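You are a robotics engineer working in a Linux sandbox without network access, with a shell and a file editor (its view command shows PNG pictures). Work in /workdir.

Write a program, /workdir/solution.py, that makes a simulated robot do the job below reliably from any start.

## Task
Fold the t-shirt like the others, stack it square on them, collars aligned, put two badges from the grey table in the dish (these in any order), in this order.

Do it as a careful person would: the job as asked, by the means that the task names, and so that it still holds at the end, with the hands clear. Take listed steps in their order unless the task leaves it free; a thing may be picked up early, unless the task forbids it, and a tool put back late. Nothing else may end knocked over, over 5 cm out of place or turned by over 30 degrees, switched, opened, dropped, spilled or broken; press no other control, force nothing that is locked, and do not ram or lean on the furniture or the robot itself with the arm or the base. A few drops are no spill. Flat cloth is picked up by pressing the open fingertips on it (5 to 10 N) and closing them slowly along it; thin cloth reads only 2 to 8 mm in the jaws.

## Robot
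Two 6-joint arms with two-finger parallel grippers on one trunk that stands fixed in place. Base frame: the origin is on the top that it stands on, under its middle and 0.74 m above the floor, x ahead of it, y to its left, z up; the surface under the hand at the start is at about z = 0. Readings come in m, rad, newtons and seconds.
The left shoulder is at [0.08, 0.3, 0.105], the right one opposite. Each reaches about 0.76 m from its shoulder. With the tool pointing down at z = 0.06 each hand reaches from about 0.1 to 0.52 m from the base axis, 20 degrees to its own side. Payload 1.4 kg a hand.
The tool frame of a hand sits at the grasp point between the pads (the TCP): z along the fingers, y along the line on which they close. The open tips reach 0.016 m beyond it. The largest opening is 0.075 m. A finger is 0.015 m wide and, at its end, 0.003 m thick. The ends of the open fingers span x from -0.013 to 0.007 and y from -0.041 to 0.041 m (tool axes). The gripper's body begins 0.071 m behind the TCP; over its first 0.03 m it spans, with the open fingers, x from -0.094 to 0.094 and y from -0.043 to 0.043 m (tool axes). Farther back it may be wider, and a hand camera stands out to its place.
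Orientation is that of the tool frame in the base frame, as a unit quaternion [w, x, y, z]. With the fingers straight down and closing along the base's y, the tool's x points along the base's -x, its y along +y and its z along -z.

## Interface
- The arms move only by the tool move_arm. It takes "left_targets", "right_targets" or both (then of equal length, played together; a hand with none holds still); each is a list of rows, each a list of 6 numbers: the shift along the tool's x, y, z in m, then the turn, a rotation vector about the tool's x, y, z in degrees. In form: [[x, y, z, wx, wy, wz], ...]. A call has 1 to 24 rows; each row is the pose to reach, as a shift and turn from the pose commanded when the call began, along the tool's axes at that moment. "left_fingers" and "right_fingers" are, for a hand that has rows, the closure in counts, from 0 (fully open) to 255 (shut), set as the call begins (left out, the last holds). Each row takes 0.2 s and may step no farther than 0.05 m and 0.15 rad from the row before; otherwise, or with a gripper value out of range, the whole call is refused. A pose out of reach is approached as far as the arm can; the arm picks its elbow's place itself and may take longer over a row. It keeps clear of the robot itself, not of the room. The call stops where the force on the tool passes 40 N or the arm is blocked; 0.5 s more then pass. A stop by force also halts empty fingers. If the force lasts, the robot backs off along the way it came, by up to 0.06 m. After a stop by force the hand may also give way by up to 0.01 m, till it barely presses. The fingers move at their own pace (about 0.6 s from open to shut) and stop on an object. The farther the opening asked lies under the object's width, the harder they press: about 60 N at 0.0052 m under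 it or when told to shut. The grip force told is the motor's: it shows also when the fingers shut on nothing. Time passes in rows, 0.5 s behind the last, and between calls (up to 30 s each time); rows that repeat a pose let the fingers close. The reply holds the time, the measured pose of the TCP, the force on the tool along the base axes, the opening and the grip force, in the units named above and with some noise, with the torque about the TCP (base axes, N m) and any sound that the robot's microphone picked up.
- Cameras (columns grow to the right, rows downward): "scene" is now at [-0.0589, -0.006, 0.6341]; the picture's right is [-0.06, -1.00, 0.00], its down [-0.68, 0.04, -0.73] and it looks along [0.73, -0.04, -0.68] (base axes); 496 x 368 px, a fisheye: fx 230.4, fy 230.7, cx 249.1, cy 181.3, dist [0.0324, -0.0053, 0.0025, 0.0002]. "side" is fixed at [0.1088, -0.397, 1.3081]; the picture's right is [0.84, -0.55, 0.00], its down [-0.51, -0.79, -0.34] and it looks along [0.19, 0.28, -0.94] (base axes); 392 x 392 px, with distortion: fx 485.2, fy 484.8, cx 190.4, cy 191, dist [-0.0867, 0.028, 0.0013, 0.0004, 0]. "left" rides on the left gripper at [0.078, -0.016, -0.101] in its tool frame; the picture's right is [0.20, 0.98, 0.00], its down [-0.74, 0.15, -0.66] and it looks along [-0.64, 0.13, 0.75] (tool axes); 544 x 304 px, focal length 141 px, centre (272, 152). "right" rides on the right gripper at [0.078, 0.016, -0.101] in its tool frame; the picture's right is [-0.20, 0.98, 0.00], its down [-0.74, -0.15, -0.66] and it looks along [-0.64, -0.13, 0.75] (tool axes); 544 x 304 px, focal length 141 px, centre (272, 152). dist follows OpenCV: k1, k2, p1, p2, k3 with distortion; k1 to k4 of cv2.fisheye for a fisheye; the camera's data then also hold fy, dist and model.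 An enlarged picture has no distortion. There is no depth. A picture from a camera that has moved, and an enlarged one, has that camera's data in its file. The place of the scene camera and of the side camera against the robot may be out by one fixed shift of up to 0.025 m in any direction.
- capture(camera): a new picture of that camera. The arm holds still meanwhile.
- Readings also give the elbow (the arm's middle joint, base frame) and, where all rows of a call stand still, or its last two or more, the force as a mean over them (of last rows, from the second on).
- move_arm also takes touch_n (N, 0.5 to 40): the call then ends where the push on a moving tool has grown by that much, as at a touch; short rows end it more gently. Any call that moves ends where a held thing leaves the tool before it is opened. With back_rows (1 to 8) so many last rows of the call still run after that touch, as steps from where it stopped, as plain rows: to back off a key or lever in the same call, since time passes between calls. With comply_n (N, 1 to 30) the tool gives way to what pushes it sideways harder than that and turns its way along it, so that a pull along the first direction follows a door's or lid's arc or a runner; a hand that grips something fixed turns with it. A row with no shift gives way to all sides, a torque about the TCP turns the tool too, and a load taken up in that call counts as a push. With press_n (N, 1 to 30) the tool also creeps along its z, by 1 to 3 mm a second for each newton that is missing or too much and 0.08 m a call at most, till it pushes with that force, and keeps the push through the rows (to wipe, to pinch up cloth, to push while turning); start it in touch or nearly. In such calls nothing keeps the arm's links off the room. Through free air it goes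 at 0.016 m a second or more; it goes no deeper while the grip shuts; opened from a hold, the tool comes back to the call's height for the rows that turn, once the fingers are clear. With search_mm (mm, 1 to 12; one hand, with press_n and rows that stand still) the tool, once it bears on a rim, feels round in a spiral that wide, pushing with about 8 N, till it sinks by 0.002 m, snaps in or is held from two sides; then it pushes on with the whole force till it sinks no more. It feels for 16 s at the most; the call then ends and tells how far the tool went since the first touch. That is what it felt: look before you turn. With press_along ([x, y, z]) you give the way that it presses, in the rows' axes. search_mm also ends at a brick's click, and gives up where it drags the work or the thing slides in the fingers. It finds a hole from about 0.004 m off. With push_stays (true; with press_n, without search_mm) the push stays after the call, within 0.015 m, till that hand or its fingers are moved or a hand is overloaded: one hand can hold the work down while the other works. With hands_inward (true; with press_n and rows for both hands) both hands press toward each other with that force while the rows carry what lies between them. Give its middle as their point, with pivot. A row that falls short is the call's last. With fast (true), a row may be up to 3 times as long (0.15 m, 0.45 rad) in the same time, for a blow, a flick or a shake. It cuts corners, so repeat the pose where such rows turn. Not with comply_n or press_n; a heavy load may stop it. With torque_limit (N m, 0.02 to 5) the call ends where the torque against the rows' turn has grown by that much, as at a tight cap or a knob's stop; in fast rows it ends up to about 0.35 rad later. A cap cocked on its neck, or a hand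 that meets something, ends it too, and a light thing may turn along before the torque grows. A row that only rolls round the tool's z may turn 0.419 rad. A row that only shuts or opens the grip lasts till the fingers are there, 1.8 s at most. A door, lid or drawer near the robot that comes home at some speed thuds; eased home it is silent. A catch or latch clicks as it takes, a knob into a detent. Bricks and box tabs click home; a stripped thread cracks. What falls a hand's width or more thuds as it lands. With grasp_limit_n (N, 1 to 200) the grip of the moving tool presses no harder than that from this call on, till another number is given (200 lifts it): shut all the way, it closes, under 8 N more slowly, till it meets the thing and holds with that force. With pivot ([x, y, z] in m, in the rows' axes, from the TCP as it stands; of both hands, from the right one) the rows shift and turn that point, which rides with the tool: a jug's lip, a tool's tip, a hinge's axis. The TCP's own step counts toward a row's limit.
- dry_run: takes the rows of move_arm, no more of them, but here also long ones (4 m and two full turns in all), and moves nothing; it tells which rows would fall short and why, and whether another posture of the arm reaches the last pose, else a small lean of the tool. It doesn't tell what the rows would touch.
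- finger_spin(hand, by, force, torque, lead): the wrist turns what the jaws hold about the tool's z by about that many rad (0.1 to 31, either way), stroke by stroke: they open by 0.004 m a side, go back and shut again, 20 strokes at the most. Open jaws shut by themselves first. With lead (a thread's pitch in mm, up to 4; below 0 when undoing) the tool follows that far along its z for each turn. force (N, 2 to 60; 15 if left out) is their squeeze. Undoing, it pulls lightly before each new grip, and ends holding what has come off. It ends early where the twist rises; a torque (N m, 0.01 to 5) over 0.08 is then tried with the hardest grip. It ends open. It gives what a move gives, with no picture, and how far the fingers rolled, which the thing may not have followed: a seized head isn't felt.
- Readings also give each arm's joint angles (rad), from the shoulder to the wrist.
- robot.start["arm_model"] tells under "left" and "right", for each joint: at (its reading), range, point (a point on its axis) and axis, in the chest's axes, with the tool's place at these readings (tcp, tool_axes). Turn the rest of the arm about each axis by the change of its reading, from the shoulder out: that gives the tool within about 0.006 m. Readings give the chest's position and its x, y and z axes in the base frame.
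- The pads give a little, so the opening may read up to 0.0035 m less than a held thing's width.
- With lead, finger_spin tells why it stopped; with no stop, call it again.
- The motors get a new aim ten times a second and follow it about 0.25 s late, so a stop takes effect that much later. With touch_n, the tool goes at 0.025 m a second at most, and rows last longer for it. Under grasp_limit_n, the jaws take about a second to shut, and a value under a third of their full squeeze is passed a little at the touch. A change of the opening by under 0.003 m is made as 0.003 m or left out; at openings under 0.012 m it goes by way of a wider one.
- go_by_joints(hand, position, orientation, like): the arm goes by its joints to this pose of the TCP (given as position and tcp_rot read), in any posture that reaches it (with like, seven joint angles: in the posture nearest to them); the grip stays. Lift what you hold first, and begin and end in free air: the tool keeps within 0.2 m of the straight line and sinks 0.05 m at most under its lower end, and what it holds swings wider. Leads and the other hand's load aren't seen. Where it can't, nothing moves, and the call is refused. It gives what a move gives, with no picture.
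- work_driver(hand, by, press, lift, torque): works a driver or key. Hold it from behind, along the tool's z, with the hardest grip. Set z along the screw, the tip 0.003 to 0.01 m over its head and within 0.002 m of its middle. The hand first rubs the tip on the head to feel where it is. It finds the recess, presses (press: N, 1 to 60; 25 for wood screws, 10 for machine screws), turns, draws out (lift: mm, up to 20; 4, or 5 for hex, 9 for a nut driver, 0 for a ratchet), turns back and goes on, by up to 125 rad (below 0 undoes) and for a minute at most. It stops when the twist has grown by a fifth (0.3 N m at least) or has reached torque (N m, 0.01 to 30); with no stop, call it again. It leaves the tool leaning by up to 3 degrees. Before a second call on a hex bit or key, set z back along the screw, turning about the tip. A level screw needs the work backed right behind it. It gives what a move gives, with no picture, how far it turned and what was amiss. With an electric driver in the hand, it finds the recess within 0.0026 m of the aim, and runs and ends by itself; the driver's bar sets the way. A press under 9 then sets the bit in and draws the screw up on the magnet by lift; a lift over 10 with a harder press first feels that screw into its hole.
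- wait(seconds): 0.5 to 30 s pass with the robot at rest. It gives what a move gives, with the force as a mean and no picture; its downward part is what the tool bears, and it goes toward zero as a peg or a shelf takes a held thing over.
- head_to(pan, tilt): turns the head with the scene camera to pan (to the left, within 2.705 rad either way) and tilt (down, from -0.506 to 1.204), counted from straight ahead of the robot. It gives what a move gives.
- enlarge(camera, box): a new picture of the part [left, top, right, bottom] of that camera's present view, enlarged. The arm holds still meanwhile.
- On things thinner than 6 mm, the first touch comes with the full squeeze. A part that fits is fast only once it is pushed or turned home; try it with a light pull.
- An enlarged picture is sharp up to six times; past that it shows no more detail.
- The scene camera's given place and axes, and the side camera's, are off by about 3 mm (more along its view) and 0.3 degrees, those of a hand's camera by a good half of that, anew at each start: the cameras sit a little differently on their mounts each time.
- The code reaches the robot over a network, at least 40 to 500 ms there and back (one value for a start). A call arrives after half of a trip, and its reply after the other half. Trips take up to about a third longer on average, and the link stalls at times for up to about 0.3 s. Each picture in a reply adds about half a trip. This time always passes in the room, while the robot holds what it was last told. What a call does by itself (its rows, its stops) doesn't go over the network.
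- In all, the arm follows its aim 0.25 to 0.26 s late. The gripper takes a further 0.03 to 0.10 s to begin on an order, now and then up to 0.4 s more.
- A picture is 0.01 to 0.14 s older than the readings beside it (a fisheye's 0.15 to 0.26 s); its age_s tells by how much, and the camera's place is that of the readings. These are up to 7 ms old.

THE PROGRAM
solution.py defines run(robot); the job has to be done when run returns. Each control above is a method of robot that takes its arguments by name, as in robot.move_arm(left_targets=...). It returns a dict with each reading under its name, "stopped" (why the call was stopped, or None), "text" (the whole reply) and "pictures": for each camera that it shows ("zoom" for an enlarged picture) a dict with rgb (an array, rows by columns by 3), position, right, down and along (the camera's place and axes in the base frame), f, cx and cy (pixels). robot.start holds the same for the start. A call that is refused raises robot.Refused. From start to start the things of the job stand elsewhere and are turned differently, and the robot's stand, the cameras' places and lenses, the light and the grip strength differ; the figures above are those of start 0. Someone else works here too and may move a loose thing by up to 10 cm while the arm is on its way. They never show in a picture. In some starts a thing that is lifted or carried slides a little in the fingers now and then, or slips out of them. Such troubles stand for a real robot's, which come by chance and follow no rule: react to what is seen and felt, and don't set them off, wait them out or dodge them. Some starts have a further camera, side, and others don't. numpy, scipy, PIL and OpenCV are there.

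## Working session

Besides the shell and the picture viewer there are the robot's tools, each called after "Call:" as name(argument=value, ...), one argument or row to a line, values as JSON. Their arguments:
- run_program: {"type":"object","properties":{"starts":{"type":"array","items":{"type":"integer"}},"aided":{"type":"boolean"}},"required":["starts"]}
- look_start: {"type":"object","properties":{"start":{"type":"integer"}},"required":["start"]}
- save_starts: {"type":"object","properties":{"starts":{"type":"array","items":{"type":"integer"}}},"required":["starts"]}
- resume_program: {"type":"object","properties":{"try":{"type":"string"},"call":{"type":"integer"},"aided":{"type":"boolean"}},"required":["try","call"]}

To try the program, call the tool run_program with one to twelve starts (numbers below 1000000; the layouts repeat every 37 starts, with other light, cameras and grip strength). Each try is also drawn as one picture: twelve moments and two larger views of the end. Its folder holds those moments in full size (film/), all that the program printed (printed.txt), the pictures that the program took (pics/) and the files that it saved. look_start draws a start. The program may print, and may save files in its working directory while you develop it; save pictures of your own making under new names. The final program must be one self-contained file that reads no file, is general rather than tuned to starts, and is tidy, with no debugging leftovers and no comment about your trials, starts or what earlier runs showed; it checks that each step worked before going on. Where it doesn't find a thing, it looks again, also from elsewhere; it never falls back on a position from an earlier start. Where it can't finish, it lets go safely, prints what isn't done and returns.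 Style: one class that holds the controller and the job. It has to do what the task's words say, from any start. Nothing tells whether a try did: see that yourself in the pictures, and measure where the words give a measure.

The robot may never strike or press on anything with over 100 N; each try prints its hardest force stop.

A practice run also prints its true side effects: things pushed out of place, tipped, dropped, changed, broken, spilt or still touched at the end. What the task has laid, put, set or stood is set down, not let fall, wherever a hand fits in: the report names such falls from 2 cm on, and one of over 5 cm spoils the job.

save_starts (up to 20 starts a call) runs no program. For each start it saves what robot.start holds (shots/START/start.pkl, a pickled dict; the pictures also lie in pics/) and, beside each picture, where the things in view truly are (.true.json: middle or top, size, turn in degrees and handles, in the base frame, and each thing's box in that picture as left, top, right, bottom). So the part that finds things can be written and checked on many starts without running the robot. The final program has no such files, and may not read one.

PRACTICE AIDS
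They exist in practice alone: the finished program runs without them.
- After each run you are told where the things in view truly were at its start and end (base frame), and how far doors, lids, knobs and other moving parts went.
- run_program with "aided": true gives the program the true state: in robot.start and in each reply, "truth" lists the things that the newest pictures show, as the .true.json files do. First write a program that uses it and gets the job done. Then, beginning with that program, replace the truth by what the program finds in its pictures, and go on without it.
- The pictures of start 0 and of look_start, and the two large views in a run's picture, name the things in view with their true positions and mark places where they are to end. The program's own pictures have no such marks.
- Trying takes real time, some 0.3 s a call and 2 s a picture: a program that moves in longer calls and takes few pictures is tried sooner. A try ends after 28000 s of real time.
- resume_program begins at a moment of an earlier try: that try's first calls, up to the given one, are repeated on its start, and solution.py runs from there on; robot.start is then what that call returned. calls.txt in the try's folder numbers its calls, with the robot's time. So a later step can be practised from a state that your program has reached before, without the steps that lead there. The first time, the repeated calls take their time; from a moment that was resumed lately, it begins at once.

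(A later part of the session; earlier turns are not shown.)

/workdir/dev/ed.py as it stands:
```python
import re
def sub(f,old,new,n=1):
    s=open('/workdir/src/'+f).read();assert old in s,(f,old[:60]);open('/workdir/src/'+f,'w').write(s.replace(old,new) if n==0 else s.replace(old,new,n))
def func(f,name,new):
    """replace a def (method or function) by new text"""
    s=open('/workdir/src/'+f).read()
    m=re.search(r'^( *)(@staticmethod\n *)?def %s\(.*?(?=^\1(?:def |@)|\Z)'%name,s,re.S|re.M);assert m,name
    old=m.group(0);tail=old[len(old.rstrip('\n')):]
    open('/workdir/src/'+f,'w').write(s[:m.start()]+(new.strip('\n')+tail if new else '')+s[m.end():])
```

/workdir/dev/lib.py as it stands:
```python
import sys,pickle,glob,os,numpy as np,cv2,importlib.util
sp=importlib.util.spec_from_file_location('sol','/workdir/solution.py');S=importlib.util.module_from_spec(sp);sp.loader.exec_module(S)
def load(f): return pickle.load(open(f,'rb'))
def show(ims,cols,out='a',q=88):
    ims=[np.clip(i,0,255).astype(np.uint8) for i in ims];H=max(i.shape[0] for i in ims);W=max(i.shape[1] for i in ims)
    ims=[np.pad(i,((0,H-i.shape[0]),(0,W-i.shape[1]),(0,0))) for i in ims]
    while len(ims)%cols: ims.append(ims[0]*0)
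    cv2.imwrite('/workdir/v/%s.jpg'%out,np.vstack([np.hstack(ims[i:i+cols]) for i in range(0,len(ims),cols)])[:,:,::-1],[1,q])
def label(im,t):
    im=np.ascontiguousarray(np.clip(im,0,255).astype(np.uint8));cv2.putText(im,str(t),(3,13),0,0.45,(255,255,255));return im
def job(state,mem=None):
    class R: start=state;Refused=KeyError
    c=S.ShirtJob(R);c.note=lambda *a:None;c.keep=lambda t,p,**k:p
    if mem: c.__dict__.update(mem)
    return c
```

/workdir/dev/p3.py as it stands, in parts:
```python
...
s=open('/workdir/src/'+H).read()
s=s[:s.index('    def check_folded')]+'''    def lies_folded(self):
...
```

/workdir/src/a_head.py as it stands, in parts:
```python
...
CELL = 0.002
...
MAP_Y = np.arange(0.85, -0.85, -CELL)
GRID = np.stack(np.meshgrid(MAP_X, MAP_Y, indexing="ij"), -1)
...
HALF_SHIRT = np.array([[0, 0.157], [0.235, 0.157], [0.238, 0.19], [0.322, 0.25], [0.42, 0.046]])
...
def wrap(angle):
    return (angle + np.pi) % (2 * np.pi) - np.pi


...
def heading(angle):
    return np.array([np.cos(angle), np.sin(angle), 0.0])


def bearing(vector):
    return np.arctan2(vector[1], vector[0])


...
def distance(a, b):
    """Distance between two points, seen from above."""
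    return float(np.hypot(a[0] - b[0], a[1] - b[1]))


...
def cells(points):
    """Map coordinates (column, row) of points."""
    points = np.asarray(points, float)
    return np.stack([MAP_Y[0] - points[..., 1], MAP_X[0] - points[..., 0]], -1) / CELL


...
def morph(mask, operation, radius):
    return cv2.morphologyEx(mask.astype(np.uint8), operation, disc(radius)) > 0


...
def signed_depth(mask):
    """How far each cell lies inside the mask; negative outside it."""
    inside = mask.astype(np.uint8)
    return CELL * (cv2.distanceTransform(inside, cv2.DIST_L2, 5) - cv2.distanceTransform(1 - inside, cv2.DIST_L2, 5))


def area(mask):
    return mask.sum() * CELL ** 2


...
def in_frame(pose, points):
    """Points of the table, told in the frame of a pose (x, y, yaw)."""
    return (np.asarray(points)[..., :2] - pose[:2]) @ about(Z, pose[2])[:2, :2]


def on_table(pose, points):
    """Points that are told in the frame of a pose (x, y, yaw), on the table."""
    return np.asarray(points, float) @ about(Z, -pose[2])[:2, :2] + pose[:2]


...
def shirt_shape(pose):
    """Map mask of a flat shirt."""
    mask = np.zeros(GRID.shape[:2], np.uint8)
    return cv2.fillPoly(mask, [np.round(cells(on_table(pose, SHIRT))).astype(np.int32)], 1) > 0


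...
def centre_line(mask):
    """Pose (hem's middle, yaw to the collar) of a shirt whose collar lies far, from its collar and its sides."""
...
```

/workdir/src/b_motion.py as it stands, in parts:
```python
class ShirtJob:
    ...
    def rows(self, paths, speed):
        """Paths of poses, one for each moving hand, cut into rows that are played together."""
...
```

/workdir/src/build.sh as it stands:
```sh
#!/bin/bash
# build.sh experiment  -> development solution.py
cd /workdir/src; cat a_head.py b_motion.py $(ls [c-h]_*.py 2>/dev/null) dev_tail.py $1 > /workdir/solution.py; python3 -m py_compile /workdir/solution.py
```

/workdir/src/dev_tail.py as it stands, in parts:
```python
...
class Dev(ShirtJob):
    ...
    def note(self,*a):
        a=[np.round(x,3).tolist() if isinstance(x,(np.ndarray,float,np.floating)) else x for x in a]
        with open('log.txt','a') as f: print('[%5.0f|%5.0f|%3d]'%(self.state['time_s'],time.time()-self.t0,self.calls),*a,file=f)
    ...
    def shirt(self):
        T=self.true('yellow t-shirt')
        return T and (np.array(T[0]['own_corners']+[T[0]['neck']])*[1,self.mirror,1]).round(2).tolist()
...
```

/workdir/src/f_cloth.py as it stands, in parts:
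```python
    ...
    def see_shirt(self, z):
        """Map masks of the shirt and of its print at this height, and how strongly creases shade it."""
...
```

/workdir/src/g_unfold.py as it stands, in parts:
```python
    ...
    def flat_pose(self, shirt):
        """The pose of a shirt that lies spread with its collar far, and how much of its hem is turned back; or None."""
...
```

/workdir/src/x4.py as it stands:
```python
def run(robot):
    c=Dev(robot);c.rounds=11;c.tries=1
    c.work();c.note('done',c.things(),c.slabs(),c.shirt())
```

View /workdir/v/a.jpg

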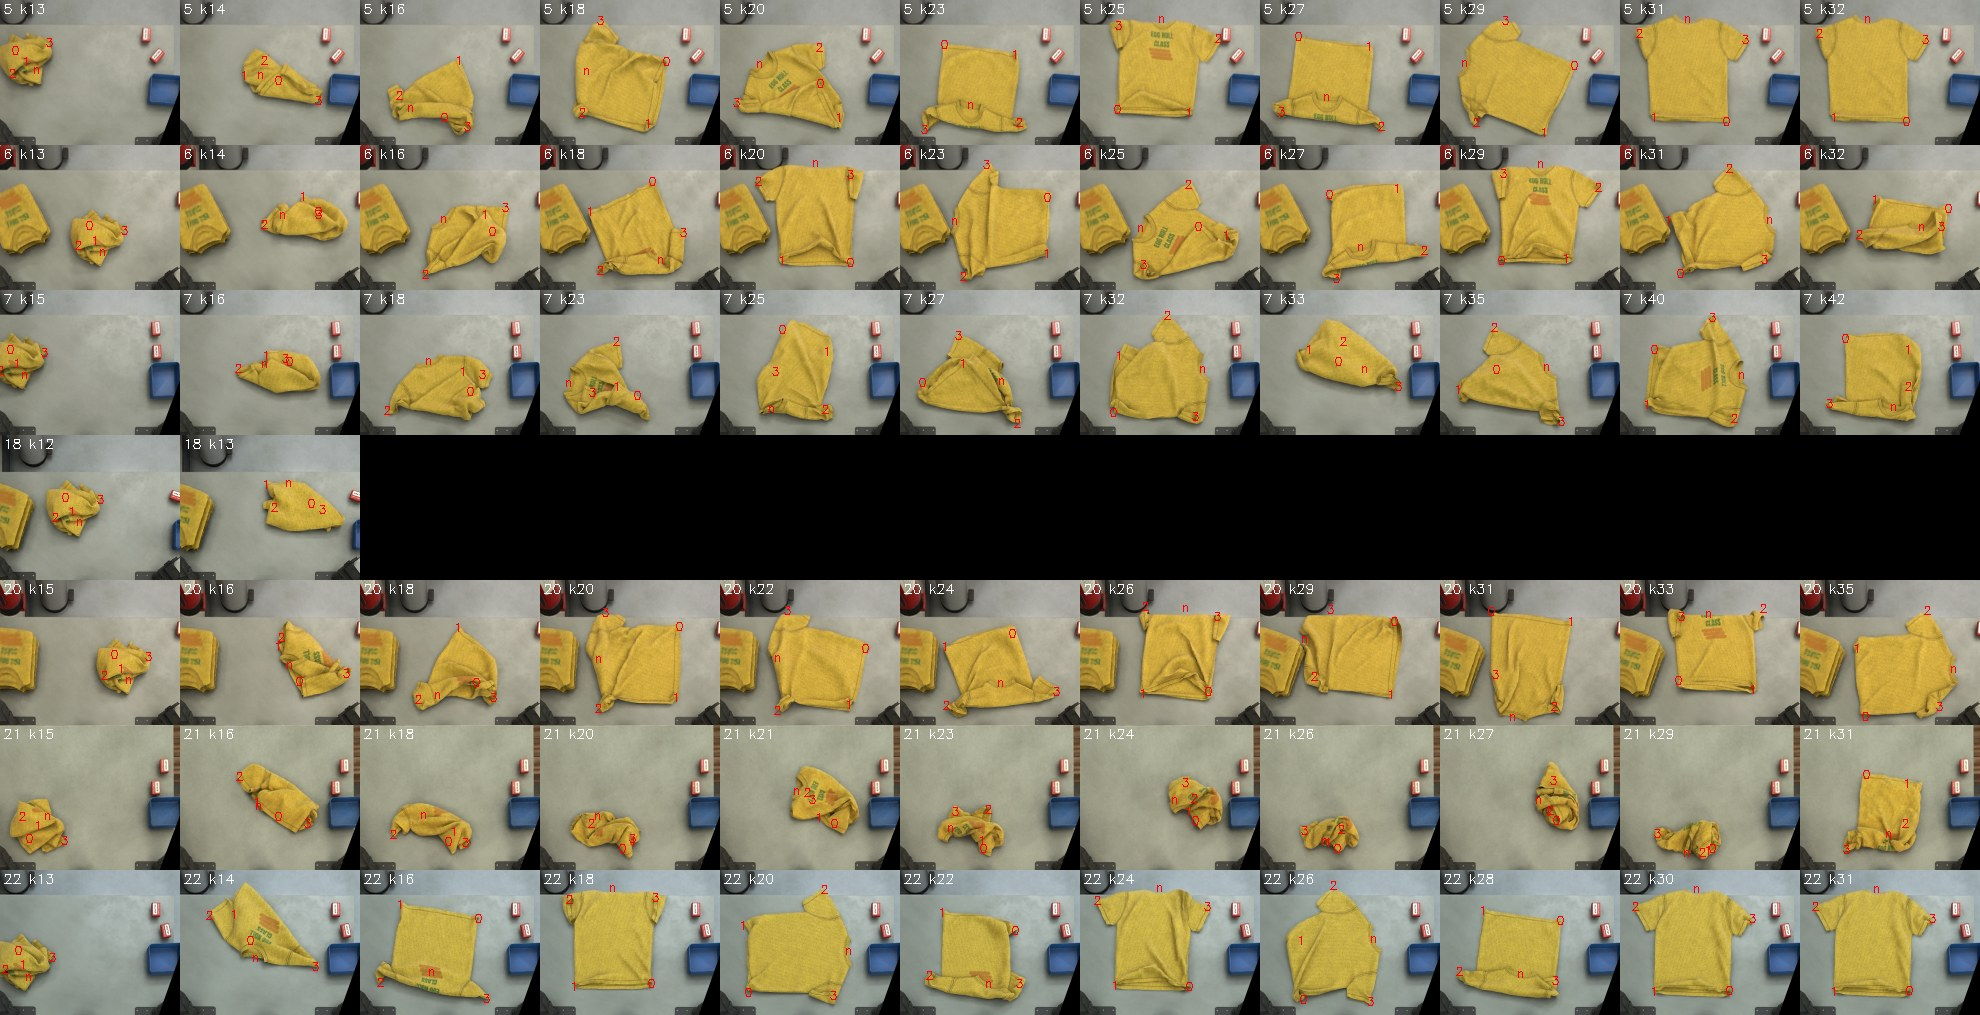

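```bash
cd /workdir/dev; cat > t_acc.py <<'EOF'
from lib import *
ims=[];rows=[]
for f in sorted(glob.glob('/workdir/runs/04[0-3]_*/k*_shirt.pkl')):
    pic,st,mem,_=load(f)
    T=[t for t in st.get('truth',[]) if t['name']=='yellow t-shirt']
    if not T or 'middle' not in mem: continue
    c=job(st,mem);c.close_up=lambda p:pic
    try: v=c.see_shirt(0.004)
    except Exception as e: continue
    P=np.array(T[0]['own_corners']+[T[0]['neck']])*[1,mem['mirror'],1]
    rows.append((f,np.packbits(v['cloth']),v['creases'],S.area(v['print']),S.area(v['stripes']),P,{k:mem[k] for k in('middle','table_far')},c.flat_pose(v['cloth'])))
pickle.dump(rows,open('/tmp/views.pkl','wb'));print(len(rows))
for f,m,cr,pr,sr,P,mem,fl in rows:
    if P[4,0]-P[:2,0].mean()>0.33 and S.distance(P[0],P[1])>0.22: print(f[14:-10],'%.3f %.4f far%.2f'%(cr,pr,mem['table_far']),P[:2,0].round(2),fl and (fl[0].round(2).tolist(),round(fl[1],3)))
EOF
../src/build.sh x4.py; time python3 t_acc.py | grep -v "^04[01]"; cat t_hem.py
```

```text
360
042_start2/k20 0.028 0.0000 far0.60 [0.18 0.17] ([0.16, -0.04, 0.04], np.float64(-0.002))
042_start2/k21 0.028 0.0000 far0.60 [0.18 0.17] ([0.16, -0.04, 0.05], np.float64(-0.002))
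042_start20/k23 0.020 0.0000 far0.50 [0.12 0.12] ([0.1, -0.02, -0.06], np.float64(0.015))
042_start20/k24 0.020 0.0000 far0.50 [0.12 0.12] ([0.1, -0.02, -0.06], np.float64(0.015))
042_start22/k22 0.018 0.0000 far0.54 [0.17 0.17] None
042_start23/k28 0.038 0.0053 far0.55 [0.16 0.16] ([0.14, -0.02, 0.08], np.float64(0.002))
042_start25/k22 0.054 0.0040 far0.64 [0.17 0.16] None
042_start7/k28 0.028 0.0000 far0.55 [0.17 0.17] None
042_start9/k26 0.055 0.0000 far0.59 [0.17 0.18] ([0.15, -0.03, -0.05], np.float64(0.01))
042_start9/k27 0.051 0.0000 far0.59 [0.15 0.18] ([0.15, -0.03, -0.06], np.float64(0.01))
043_start0/k21 0.017 0.0000 far0.60 [0.13 0.14] ([0.13, -0.02, -0.09], np.float64(-0.005))
043_start0/k22 0.017 0.0000 far0.60 [0.13 0.14] ([0.13, -0.02, -0.08], np.float64(-0.005))
043_start2/k22 0.021 0.0000 far0.60 [0.18 0.2 ] ([0.19, -0.05, -0.06], np.float64(0.0))
043_start2/k23 0.020 0.0000 far0.60 [0.18 0.2 ] ([0.19, -0.05, -0.06], np.float64(0.0))
043_start2/k24 0.021 0.0000 far0.60 [0.18 0.2 ] ([0.19, -0.05, -0.07], np.float64(0.001))
043_start2/k25 0.021 0.0000 far0.60 [0.18 0.2 ] ([0.19, -0.05, -0.06], np.float64(0.001))
043_start20/k26 0.074 0.0000 far0.50 [0.2  0.19] None
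043_start22/k18 0.021 0.0000 far0.54 [0.19 0.17] None
043_start22/k24 0.047 0.0000 far0.54 [0.17 0.18] ([0.14, 0.07, -0.14], np.float64(0.025))
043_start22/k30 0.023 0.0000 far0.54 [0.16 0.15] ([0.14, 0.06, -0.09], np.float64(0.005))
043_start22/k31 0.023 0.0000 far0.54 [0.16 0.15] ([0.14, 0.06, -0.09], np.float64(0.005))
043_start3/k29 0.028 0.0000 far0.59 [0.18 0.17] ([0.15, -0.0, -0.11], np.float64(0.007))
043_start3/k30 0.028 0.0000 far0.59 [0.18 0.17] ([0.15, -0.0, -0.11], np.float64(0.007))
043_start34/k14 0.030 0.0000 far0.55 [0.16 0.18] ([0.14, -0.04, -0.09], np.float64(0.017))
043_start34/k15 0.030 0.0000 far0.55 [0.16 0.18] ([0.14, -0.04, -0.08], np.float64(0.017))
043_start5/k25 0.032 0.0059 far0.55 [0.2  0.19] None
043_start5/k31 0.014 0.0000 far0.55 [0.16 0.17] ([0.15, 0.07, 0.01], np.float64(0.011))
043_start5/k32 0.014 0.0000 far0.55 [0.16 0.17] ([0.15, 0.07, 0.01], np.float64(0.012))
043_start6/k20 0.047 0.0000 far0.55 [0.17 0.18] None
043_start6/k29 0.042 0.0054 far0.55 [0.18 0.19] ([0.13, -0.05, -0.04], np.float64(0.043))
from lib import *
from lib import S
def find_hem(mask):
    best=[]
    hull=cv2.convexHull(np.float32(S.GRID[mask]))
    for tol in (0.008,0.014,0.022):
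      corners=cv2.approxPolyDP(hull,tol,True)[:,0].astype(float)
      for a,b in zip(corners,np.roll(corners,-1,0)):
        L=S.distance(a,b)
        if not 0.24<L<0.36: continue
        pose=np.r_[(a+b)/2,S.bearing(b-a)+np.pi/2]
        u,v=S.in_frame(pose,S.GRID).transpose(2,0,1);v=np.abs(v)-L/2
        edge=mask[(u>0.008)&(u<0.025)&(v<-0.02)].mean()
        fill=mask[(u>0.02)&(u<0.14)&(v<-0.025)].mean()
        out=mask[(u>0)&(u<0.12)&(v>0.02)&(v<0.06)].mean()
        best.append((abs(L-0.318)*3+(1-edge)+2*(1-fill)+out,L,edge,fill,out,a,b))
    return min(best,key=lambda b:b[0]) if best else None
for d in sorted(glob.glob('/workdir/runs/040_*')):
    for f in sorted(glob.glob(d+'/k*_shirt.pkl')):
        pic,st,mem,_=load(f);c=job(st,mem);c.close_up=lambda p:pic
        m,pr=c.see_shirt(0.004);h=find_hem(m)
        T=[t for t in st['truth'] if t['name']=='yellow t-shirt'][0];o=np.array(T['own_corners'])[:2,:2]*[1,c.mirror]
        if h is None:
            if S.distance(*o)>0.25: print(d[-7:],f[-13:-10],'none, true hem %.2f'%S.distance(*o))
            continue
        e=min(max(S.distance(h[5],o[i]),S.distance(h[6],o[1-i])) for i in (0,1))
        if h[0]<0.7 or e<0.06: print(d[-7:],f[-13:-10],np.round(h[:5],2),'err %.3f'%e,'area %.3f'%(m.sum()*4e-6))
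real	0m39.607s
user	0m34.477s
sys	0m5.843s
```

```bash
cd /workdir/dev; cat > t_fit2.py <<'EOF'
from lib import *
from scipy import ndimage,optimize
rows=pickle.load(open('/tmp/views.pkl','rb'));sh=S.GRID.shape[:2]
def fit_shirt(mask,far):
    depth=S.signed_depth(mask)
    half=np.r_[np.linspace([0.03,0.151],[0.21,0.151],6),np.linspace([0.418,0.05],[0.382,0.13],7),[[0,0.05],[0,0.11]]]
    outline=np.r_[half,half*[1,-1]]
    def misfit(pose):
        points=S.on_table(pose,outline)
        errors=ndimage.map_coordinates(depth,S.cells(points).T[::-1],order=1,mode='nearest')
        return np.where(points[:,0]>far+0.005,np.maximum(errors,0),errors)
    P=S.GRID[mask]
    fits=[optimize.least_squares(misfit,[P[:,0].min()+dx,P[:,1].mean()-0.22*yaw,yaw],loss='cauchy',f_scale=0.008,x_scale=[1,1,5],max_nfev=30) for yaw in(-0.12,0.12) for dx in (0.01,-0.02)]
    return min(fits,key=lambda f:f.cost).x
ims=[]
for f,m,cr,pr,sr,P,mem,fl in rows:
    if P[4,0]-P[:2,0].mean()>0.33 and S.distance(P[0],P[1])>0.22:
        mask=np.unpackbits(m)[:sh[0]*sh[1]].reshape(sh)>0
        a=S.centre_line(mask);b=fit_shirt(mask,mem['table_far'])
        print(f[14:-10].ljust(16),'%.3f'%cr,'old',S.in_frame(a,P[4]).round(3),round(S.in_frame(a,P[:2].mean(0))[1],3),'new',S.in_frame(b,P[4]).round(3),S.in_frame(b,P[:2].mean(0)).round(3),fl is not None)
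        im=np.dstack([mask*160]*3).astype(np.uint8)
        cv2.polylines(im,[S.cells(S.on_table(b,S.SHIRT)).astype(np.int32)],True,(255,60,60));cv2.circle(im,tuple(S.cells(P[4]).astype(int).tolist()),3,(0,255,0),-1)
        ims.append(label(cv2.resize(im[30:320,255:615],None,fx=0.5,fy=0.5,interpolation=cv2.INTER_AREA),f[15:-10].replace('start','')))
show(ims,11,'a')
EOF
python3 t_fit2.py
```

```text
041_start0/k29   0.019 old [ 0.418 -0.   ] -0.001 new [0.416 0.013] [0.072 0.001] True
041_start2/k21   0.048 old [ 0.416 -0.   ] 0.003 new [ 0.414 -0.011] [0.078 0.005] True
041_start22/k18  0.016 old [0.424 0.004] -0.005 new [0.382 0.016] [ 0.039 -0.005] True
041_start25/k30  0.016 old [0.418 0.   ] 0.0 new [0.415 0.011] [0.057 0.004] True
041_start34/k18  0.038 old [ 0.423 -0.002] 0.001 new [0.398 0.016] [ 0.046 -0.01 ] True
041_start7/k22   0.020 old [0.419 0.005] -0.011 new [0.417 0.008] [ 0.069 -0.009] True
041_start9/k20   0.020 old [ 0.418 -0.002] 0.002 new [ 0.415 -0.002] [ 0.057 -0.001] True
042_start2/k20   0.028 old [ 0.417 -0.003] -0.018 new [ 0.415 -0.001] [ 0.014 -0.021] True
042_start2/k21   0.028 old [ 0.417 -0.005] -0.017 new [ 0.414 -0.002] [ 0.013 -0.021] True
042_start20/k23  0.020 old [0.421 0.001] -0.014 new [0.405 0.011] [ 0.004 -0.017] True
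042_start20/k24  0.020 old [0.421 0.001] -0.014 new [0.406 0.011] [ 0.004 -0.018] True
042_start22/k22  0.018 old [ 0.436 -0.018] 0.006 new [0.401 0.01 ] [-0.002 -0.005] False
042_start23/k28  0.038 old [0.427 0.   ] 0.001 new [0.414 0.01 ] [ 0.01  -0.002] True
042_start25/k22  0.054 old [ 0.398 -0.015] -0.011 new [ 0.402 -0.015] [0.036 0.008] False
042_start7/k28   0.028 old [ 0.434 -0.064] 0.018 new [ 0.406 -0.002] [-0.002 -0.006] False
042_start9/k26   0.055 old [ 0.418 -0.002] -0.017 new [ 0.416 -0.015] [ 0.019 -0.014] True
042_start9/k27   0.051 old [ 0.418 -0.001] -0.019 new [ 0.417 -0.018] [ 0.015 -0.018] True
043_start0/k21   0.017 old [0.423 0.011] 0.011 new [0.427 0.013] [0.011 0.007] True
043_start0/k22   0.017 old [0.423 0.011] 0.011 new [0.426 0.009] [0.01  0.007] True
043_start2/k22   0.021 old [0.419 0.014] 0.007 new [0.42  0.025] [0.005 0.003] True
043_start2/k23   0.020 old [0.419 0.014] 0.007 new [0.42  0.017] [0.005 0.007] True
043_start2/k24   0.021 old [0.419 0.016] 0.006 new [0.42  0.025] [0.005 0.002] True
043_start2/k25   0.021 old [0.419 0.014] 0.007 new [0.42  0.026] [0.005 0.002] True
043_start20/k26  0.074 old [ 0.413 -0.111] 0.017 new [ 0.358 -0.005] [0.019 0.003] False
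043_start22/k18  0.021 old [ 0.435 -0.034] 0.009 new [0.403 0.002] [ 0.013 -0.004] False
043_start22/k24  0.047 old [0.438 0.008] -0.02 new [ 0.407 -0.02 ] [ 0.011 -0.005] True
043_start22/k30  0.023 old [0.432 0.008] -0.01 new [ 0.416 -0.012] [ 0.004 -0.001] True
043_start22/k31  0.023 old [0.432 0.008] -0.01 new [ 0.416 -0.011] [ 0.004 -0.001] True
043_start3/k29   0.028 old [ 0.417 -0.005] -0.016 new [ 0.414 -0.044] [ 0.029 -0.   ] True
043_start3/k30   0.028 old [ 0.417 -0.005] -0.016 new [ 0.417 -0.016] [ 0.03  -0.006] True
043_start34/k14  0.030 old [ 0.442 -0.002] -0.015 new [ 0.423 -0.013] [ 0.017 -0.012] True
043_start34/k15  0.030 old [ 0.442 -0.004] -0.014 new [ 0.421 -0.014] [ 0.015 -0.011] True
043_start5/k25   0.032 old [0.435 0.001] 0.007 new [ 0.385 -0.   ] [0.015 0.006] False
043_start5/k31   0.014 old [0.419 0.   ] -0.01 new [ 0.403 -0.013] [-0.001 -0.003] True
043_start5/k32   0.014 old [0.419 0.   ] -0.01 new [ 0.404 -0.005] [-0.    -0.007] True
043_start6/k20   0.047 old [ 0.402 -0.101] 0.032 new [0.408 0.003] [ 0.011 -0.01 ] False
043_start6/k29   0.042 old [0.435 0.002] 0.012 new [ 0.393 -0.   ] [0.01  0.015] True
```

View /workdir/v/a.jpg

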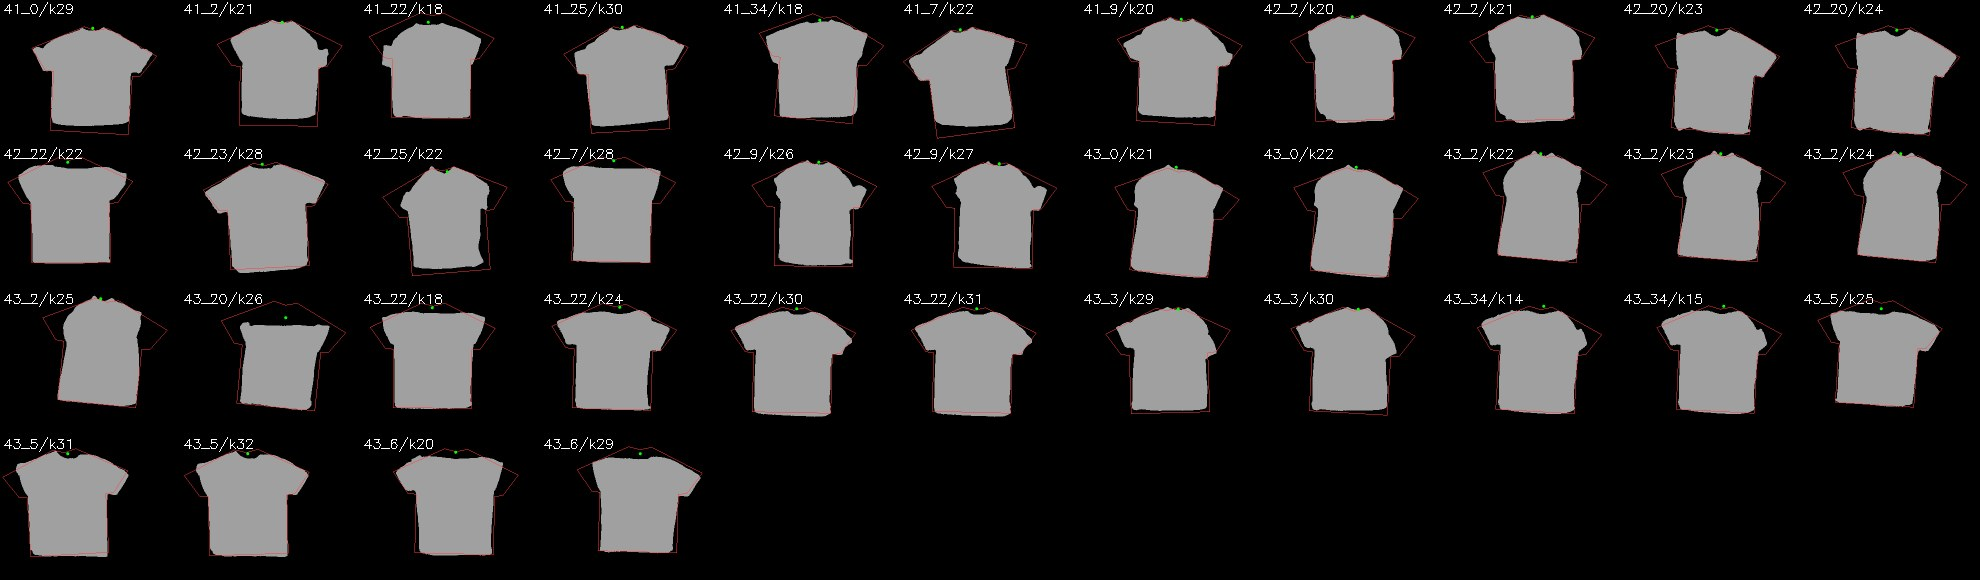

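```bash
cd /workdir/dev; cat > p9.py <<'EOF'
from ed import *
func('a_head.py','centre_line','''
def centre_line(mask, far):
    """Pose (hem's middle, yaw to the collar) of a shirt whose collar lies far, from its sides and its collar.

    The more of the collar hangs over the table's far edge, the more the sides count.
    """
    points = GRID[mask]
    hem = np.percentile(points[:, 0], 2)
    lower, upper = (points[np.argsort(np.abs(points[:, 0] - hem - along))[:5000]].mean(0) for along in (0.07, 0.17))
    hidden = np.clip((hem + 0.41 - far) / 0.04, 0.1, 1.0)
    doubt = 60 * (hidden * (MAP_Y - upper[1] - 2.3 * (upper[1] - lower[1]))) ** 2
    tops = ndimage.gaussian_filter1d(np.where(mask, GRID[..., 0], 0).max(0), 1.5)
    half = round(HALF_SHIRT[-1, 1] / CELL)
    ends = (np.roll(tops, half) + np.roll(tops, -half)) / 2
    column = np.argmax(ends - 0.5 * ndimage.uniform_filter1d(tops, half) - (tops < tops.max() - 0.05) - doubt)
    collar = np.array([ends[column] if ends[column] < far - 0.005 else max(ends[column], hem + 0.405), MAP_Y[column]])
    yaw = bearing(collar - (lower + upper) / 2)
    return np.r_[collar - HALF_SHIRT[-1, 0] * heading(yaw)[:2], yaw]
''')
func('g_unfold.py','flat_pose','''
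    def flat_pose(self, shirt):
        """The pose of a shirt that lies spread with its collar far, and how much of its hem is turned back; or None."""
        pose = centre_line(shirt, self.table_far)
        along, across = np.moveaxis(in_frame(pose, GRID), -1, 0)
        middle = shirt & (np.abs(across) < 0.12)
        turned = np.percentile(along[middle], 0.5) if middle.any() else 1.0
        core = (along > turned + 0.025) & (along < 0.385) & (GRID[..., 0] < self.table_far - 0.01)
        core &= np.abs(across) < np.interp(along, [0.3, 0.385], [0.135, 0.08])
        spread = morph(shirt_shape(pose), cv2.MORPH_DILATE, 0.025)
        self.note('flat?', pose, turned, turned < 0.3 and shirt[core].mean(), area(shirt & ~spread))
        if turned < 0.07 and core.any() and shirt[core].mean() > 0.985 and area(shirt & ~spread) < 0.002:
            return pose, turned
        return None
''')
EOF
python3 p9.py; ../src/build.sh x4.py; cat > t_fit2.py <<'EOF'
from lib import *
rows=pickle.load(open('/tmp/views.pkl','rb'));sh=S.GRID.shape[:2]
st=load('/workdir/shots/0/start.pkl')
for f,m,cr,pr,sr,P,mem,fl in rows:
    mask=np.unpackbits(m)[:sh[0]*sh[1]].reshape(sh)>0
    c=job(st,mem);fl=c.flat_pose(mask)
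    if P[4,0]-P[:2,0].mean()>0.33 and S.distance(P[0],P[1])>0.22:
        a=S.centre_line(mask,mem['table_far'])
        if '041' not in f: print(f[14:-10].ljust(16),'%.3f'%cr,S.in_frame(a,P[4]).round(3),S.in_frame(a,P[:2].mean(0)).round(3),fl and round(fl[1],3))
    elif fl: print('FALSE',f,P.round(2).tolist())
EOF
python3 t_fit2.py; cat > t_hem.py <<'EOF'
from lib import *
rows=pickle.load(open('/tmp/views.pkl','rb'));sh=S.GRID.shape[:2];out=[]
for f,m,cr,pr,sr,P,mem,fl in rows:
    mask=np.unpackbits(m)[:sh[0]*sh[1]].reshape(sh)>0
    if S.area(mask)<0.06 or fl or P[4,0]-P[:2,0].mean()>0.33: continue
    hull=cv2.convexHull(np.float32(S.GRID[mask]));c=[]
    for tol in (0.008,0.014,0.022):
      corners=cv2.approxPolyDP(hull,tol,True)[:,0].astype(float)
      for a,b in zip(corners,np.roll(corners,-1,0)):
        L=S.distance(a,b)
        if not 0.19<L<0.37: continue
        pose=np.r_[(a+b)/2,S.bearing(b-a)+np.pi/2]
        if pose[0]<0.22 and abs(S.wrap(pose[2]))<0.5: continue
        u,v=S.in_frame(pose,S.GRID).transpose(2,0,1);v=np.abs(v)-L/2
        e=min(max(S.distance(a,P[i]),S.distance(b,P[1-i])) for i in (0,1))
        c.append((L,1-mask[(u>0.008)&(u<0.025)&(v<-0.02)].mean(),1-mask[(u>0.02)&(u<0.14)&(v<-0.025)].mean(),mask[(u>0)&(u<0.12)&(v>0.02)&(v<0.06)].mean(),1-mask[(u>0.02)&(u<0.22)&(v<-0.025)].mean(),e))
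    out.append((f[14:-10],S.area(mask),S.distance(P[0],P[1]),np.array(c)))
pickle.dump(out,open('/tmp/hems.pkl','wb'))
EOF
python3 t_hem.py; python3 - <<'EOF'
import pickle,numpy as np
out=pickle.load(open('/tmp/hems.pkl','rb'));print(len(out))
for name,fn in [('old',lambda c:3*abs(c[:,0]-.314)+c[:,1]+2*c[:,2]+c[:,3]),('asym',lambda c:np.maximum(3*(c[:,0]-.314),1.5*(.314-c[:,0]))+c[:,1]+2*c[:,2]+c[:,3]),('deep',lambda c:np.maximum(3*(c[:,0]-.314),1.5*(.314-c[:,0]))+c[:,1]+2*c[:,4]+c[:,3]),('deep2',lambda c:np.maximum(3*(c[:,0]-.314),1.5*(.314-c[:,0]))+0.5*c[:,1]+3*c[:,4]+0.6*c[:,3])]:
    R=[]
    for f,a,L,c in out:
        if len(c): s=fn(c);k=s.argmin();R.append((s[k],c[k,5],f))
    for th in (0.15,0.2,0.25,0.3,0.4):
        r=np.array([x[1] for x in R if x[0]<th]);print(name,th,'good',(r<0.04).sum(),'half',((r>=0.04)&(r<0.09)).sum(),'bad',(r>=0.09).sum())
EOF
```

```text
FALSE /workdir/runs/041_start23/k21_shirt.pkl [[0.2, -0.16, 0.01], [0.19, 0.13, 0.02], [0.4, 0.22, 0.01], [0.4, -0.26, 0.01], [0.49, -0.02, 0.0]]
FALSE /workdir/runs/041_start34/k22_shirt.pkl [[0.58, -0.07, -0.01], [0.4, 0.1, 0.0], [0.18, 0.11, 0.02], [0.38, -0.16, 0.02], [0.24, -0.13, 0.01]]
FALSE /workdir/runs/041_start7/k26_shirt.pkl [[0.19, -0.06, 0.02], [0.19, 0.16, 0.01], [0.39, 0.24, 0.0], [0.48, -0.1, 0.02], [0.54, 0.07, 0.0]]
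042_start2/k20   0.028 [ 0.417 -0.003] [ 0.016 -0.019] -0.002
042_start2/k21   0.028 [ 0.417 -0.005] [ 0.016 -0.018] -0.002
042_start20/k23  0.020 [0.414 0.003] [ 0.012 -0.014] 0.008
042_start20/k24  0.020 [0.412 0.001] [ 0.01  -0.014] 0.005
042_start22/k22  0.018 [0.41  0.006] [ 0.007 -0.004] 0.009
042_start23/k28  0.038 [0.427 0.   ] [0.023 0.   ] 0.002
042_start25/k22  0.054 [ 0.398 -0.015] [ 0.031 -0.01 ] 0.017
042_start7/k28   0.028 [ 0.413 -0.004] [ 0.006 -0.005] 0.009
042_start9/k26   0.055 [ 0.418 -0.002] [ 0.022 -0.017] 0.01
042_start9/k27   0.051 [ 0.418 -0.001] [ 0.016 -0.019] 0.01
043_start0/k21   0.017 [0.423 0.011] [0.007 0.01 ] -0.005
043_start0/k22   0.017 [0.423 0.011] [0.007 0.009] -0.005
043_start2/k22   0.021 [0.419 0.014] [0.003 0.006] 0.001
043_start2/k23   0.020 [0.419 0.014] [0.003 0.006] 0.0
043_start2/k24   0.021 [0.419 0.016] [0.003 0.005] 0.001
043_start2/k25   0.021 [0.419 0.016] [0.003 0.004] 0.001
043_start20/k26  0.074 [ 0.366 -0.008] [ 0.027 -0.002] 0.01
FALSE /workdir/runs/043_start20/k31_shirt.pkl [[0.51, 0.14, -0.0], [0.47, -0.18, 0.01], [0.13, -0.12, 0.04], [0.26, 0.12, 0.0], [0.1, 0.05, 0.0]]
FALSE /workdir/runs/043_start20/k33_shirt.pkl [[0.24, 0.11, 0.01], [0.2, -0.19, 0.02], [0.52, -0.24, -0.02], [0.49, 0.1, 0.03], [0.5, -0.01, -0.09]]
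043_start22/k18  0.021 [0.409 0.008] [ 0.019 -0.004] 0.007
043_start22/k24  0.047 [ 0.415 -0.017] [ 0.019 -0.01 ] 0.007
043_start22/k30  0.023 [0.432 0.006] [ 0.021 -0.008] 0.006
043_start22/k31  0.023 [0.433 0.004] [ 0.021 -0.008] 0.007
043_start3/k29   0.028 [ 0.417 -0.005] [ 0.03  -0.014] 0.008
043_start3/k30   0.028 [ 0.417 -0.005] [ 0.03  -0.014] 0.008
043_start34/k14  0.030 [ 0.43  -0.005] [ 0.024 -0.013] 0.006
043_start34/k15  0.030 [ 0.43  -0.005] [ 0.024 -0.012] 0.006
043_start5/k25   0.032 [0.39  0.002] [0.019 0.006] 0.006
043_start5/k31   0.014 [ 0.415 -0.002] [ 0.011 -0.009] 0.007
043_start5/k32   0.014 [ 0.415 -0.002] [ 0.011 -0.009] 0.007
043_start6/k20   0.047 [ 0.417 -0.005] [ 0.019 -0.006] 0.007
043_start6/k29   0.042 [0.399 0.008] [0.017 0.01 ] 0.008
153
old 0.15 good 52 half 6 bad 6
old 0.2 good 53 half 6 bad 8
old 0.25 good 54 half 7 bad 11
old 0.3 good 57 half 9 bad 14
old 0.4 good 62 half 10 bad 21
asym 0.15 good 54 half 7 bad 8
asym 0.2 good 55 half 10 bad 11
asym 0.25 good 62 half 10 bad 14
asym 0.3 good 63 half 11 bad 17
asym 0.4 good 64 half 13 bad 22
deep 0.15 good 52 half 8 bad 4
deep 0.2 good 53 half 11 bad 8
deep 0.25 good 60 half 11 bad 10
deep 0.3 good 62 half 12 bad 14
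deep 0.4 good 65 half 14 bad 15
deep2 0.15 good 52 half 8 bad 4
deep2 0.2 good 57 half 10 bad 12
deep2 0.25 good 60 half 12 bad 16
deep2 0.3 good 61 half 13 bad 17
deep2 0.4 good 64 half 18 bad 39
```

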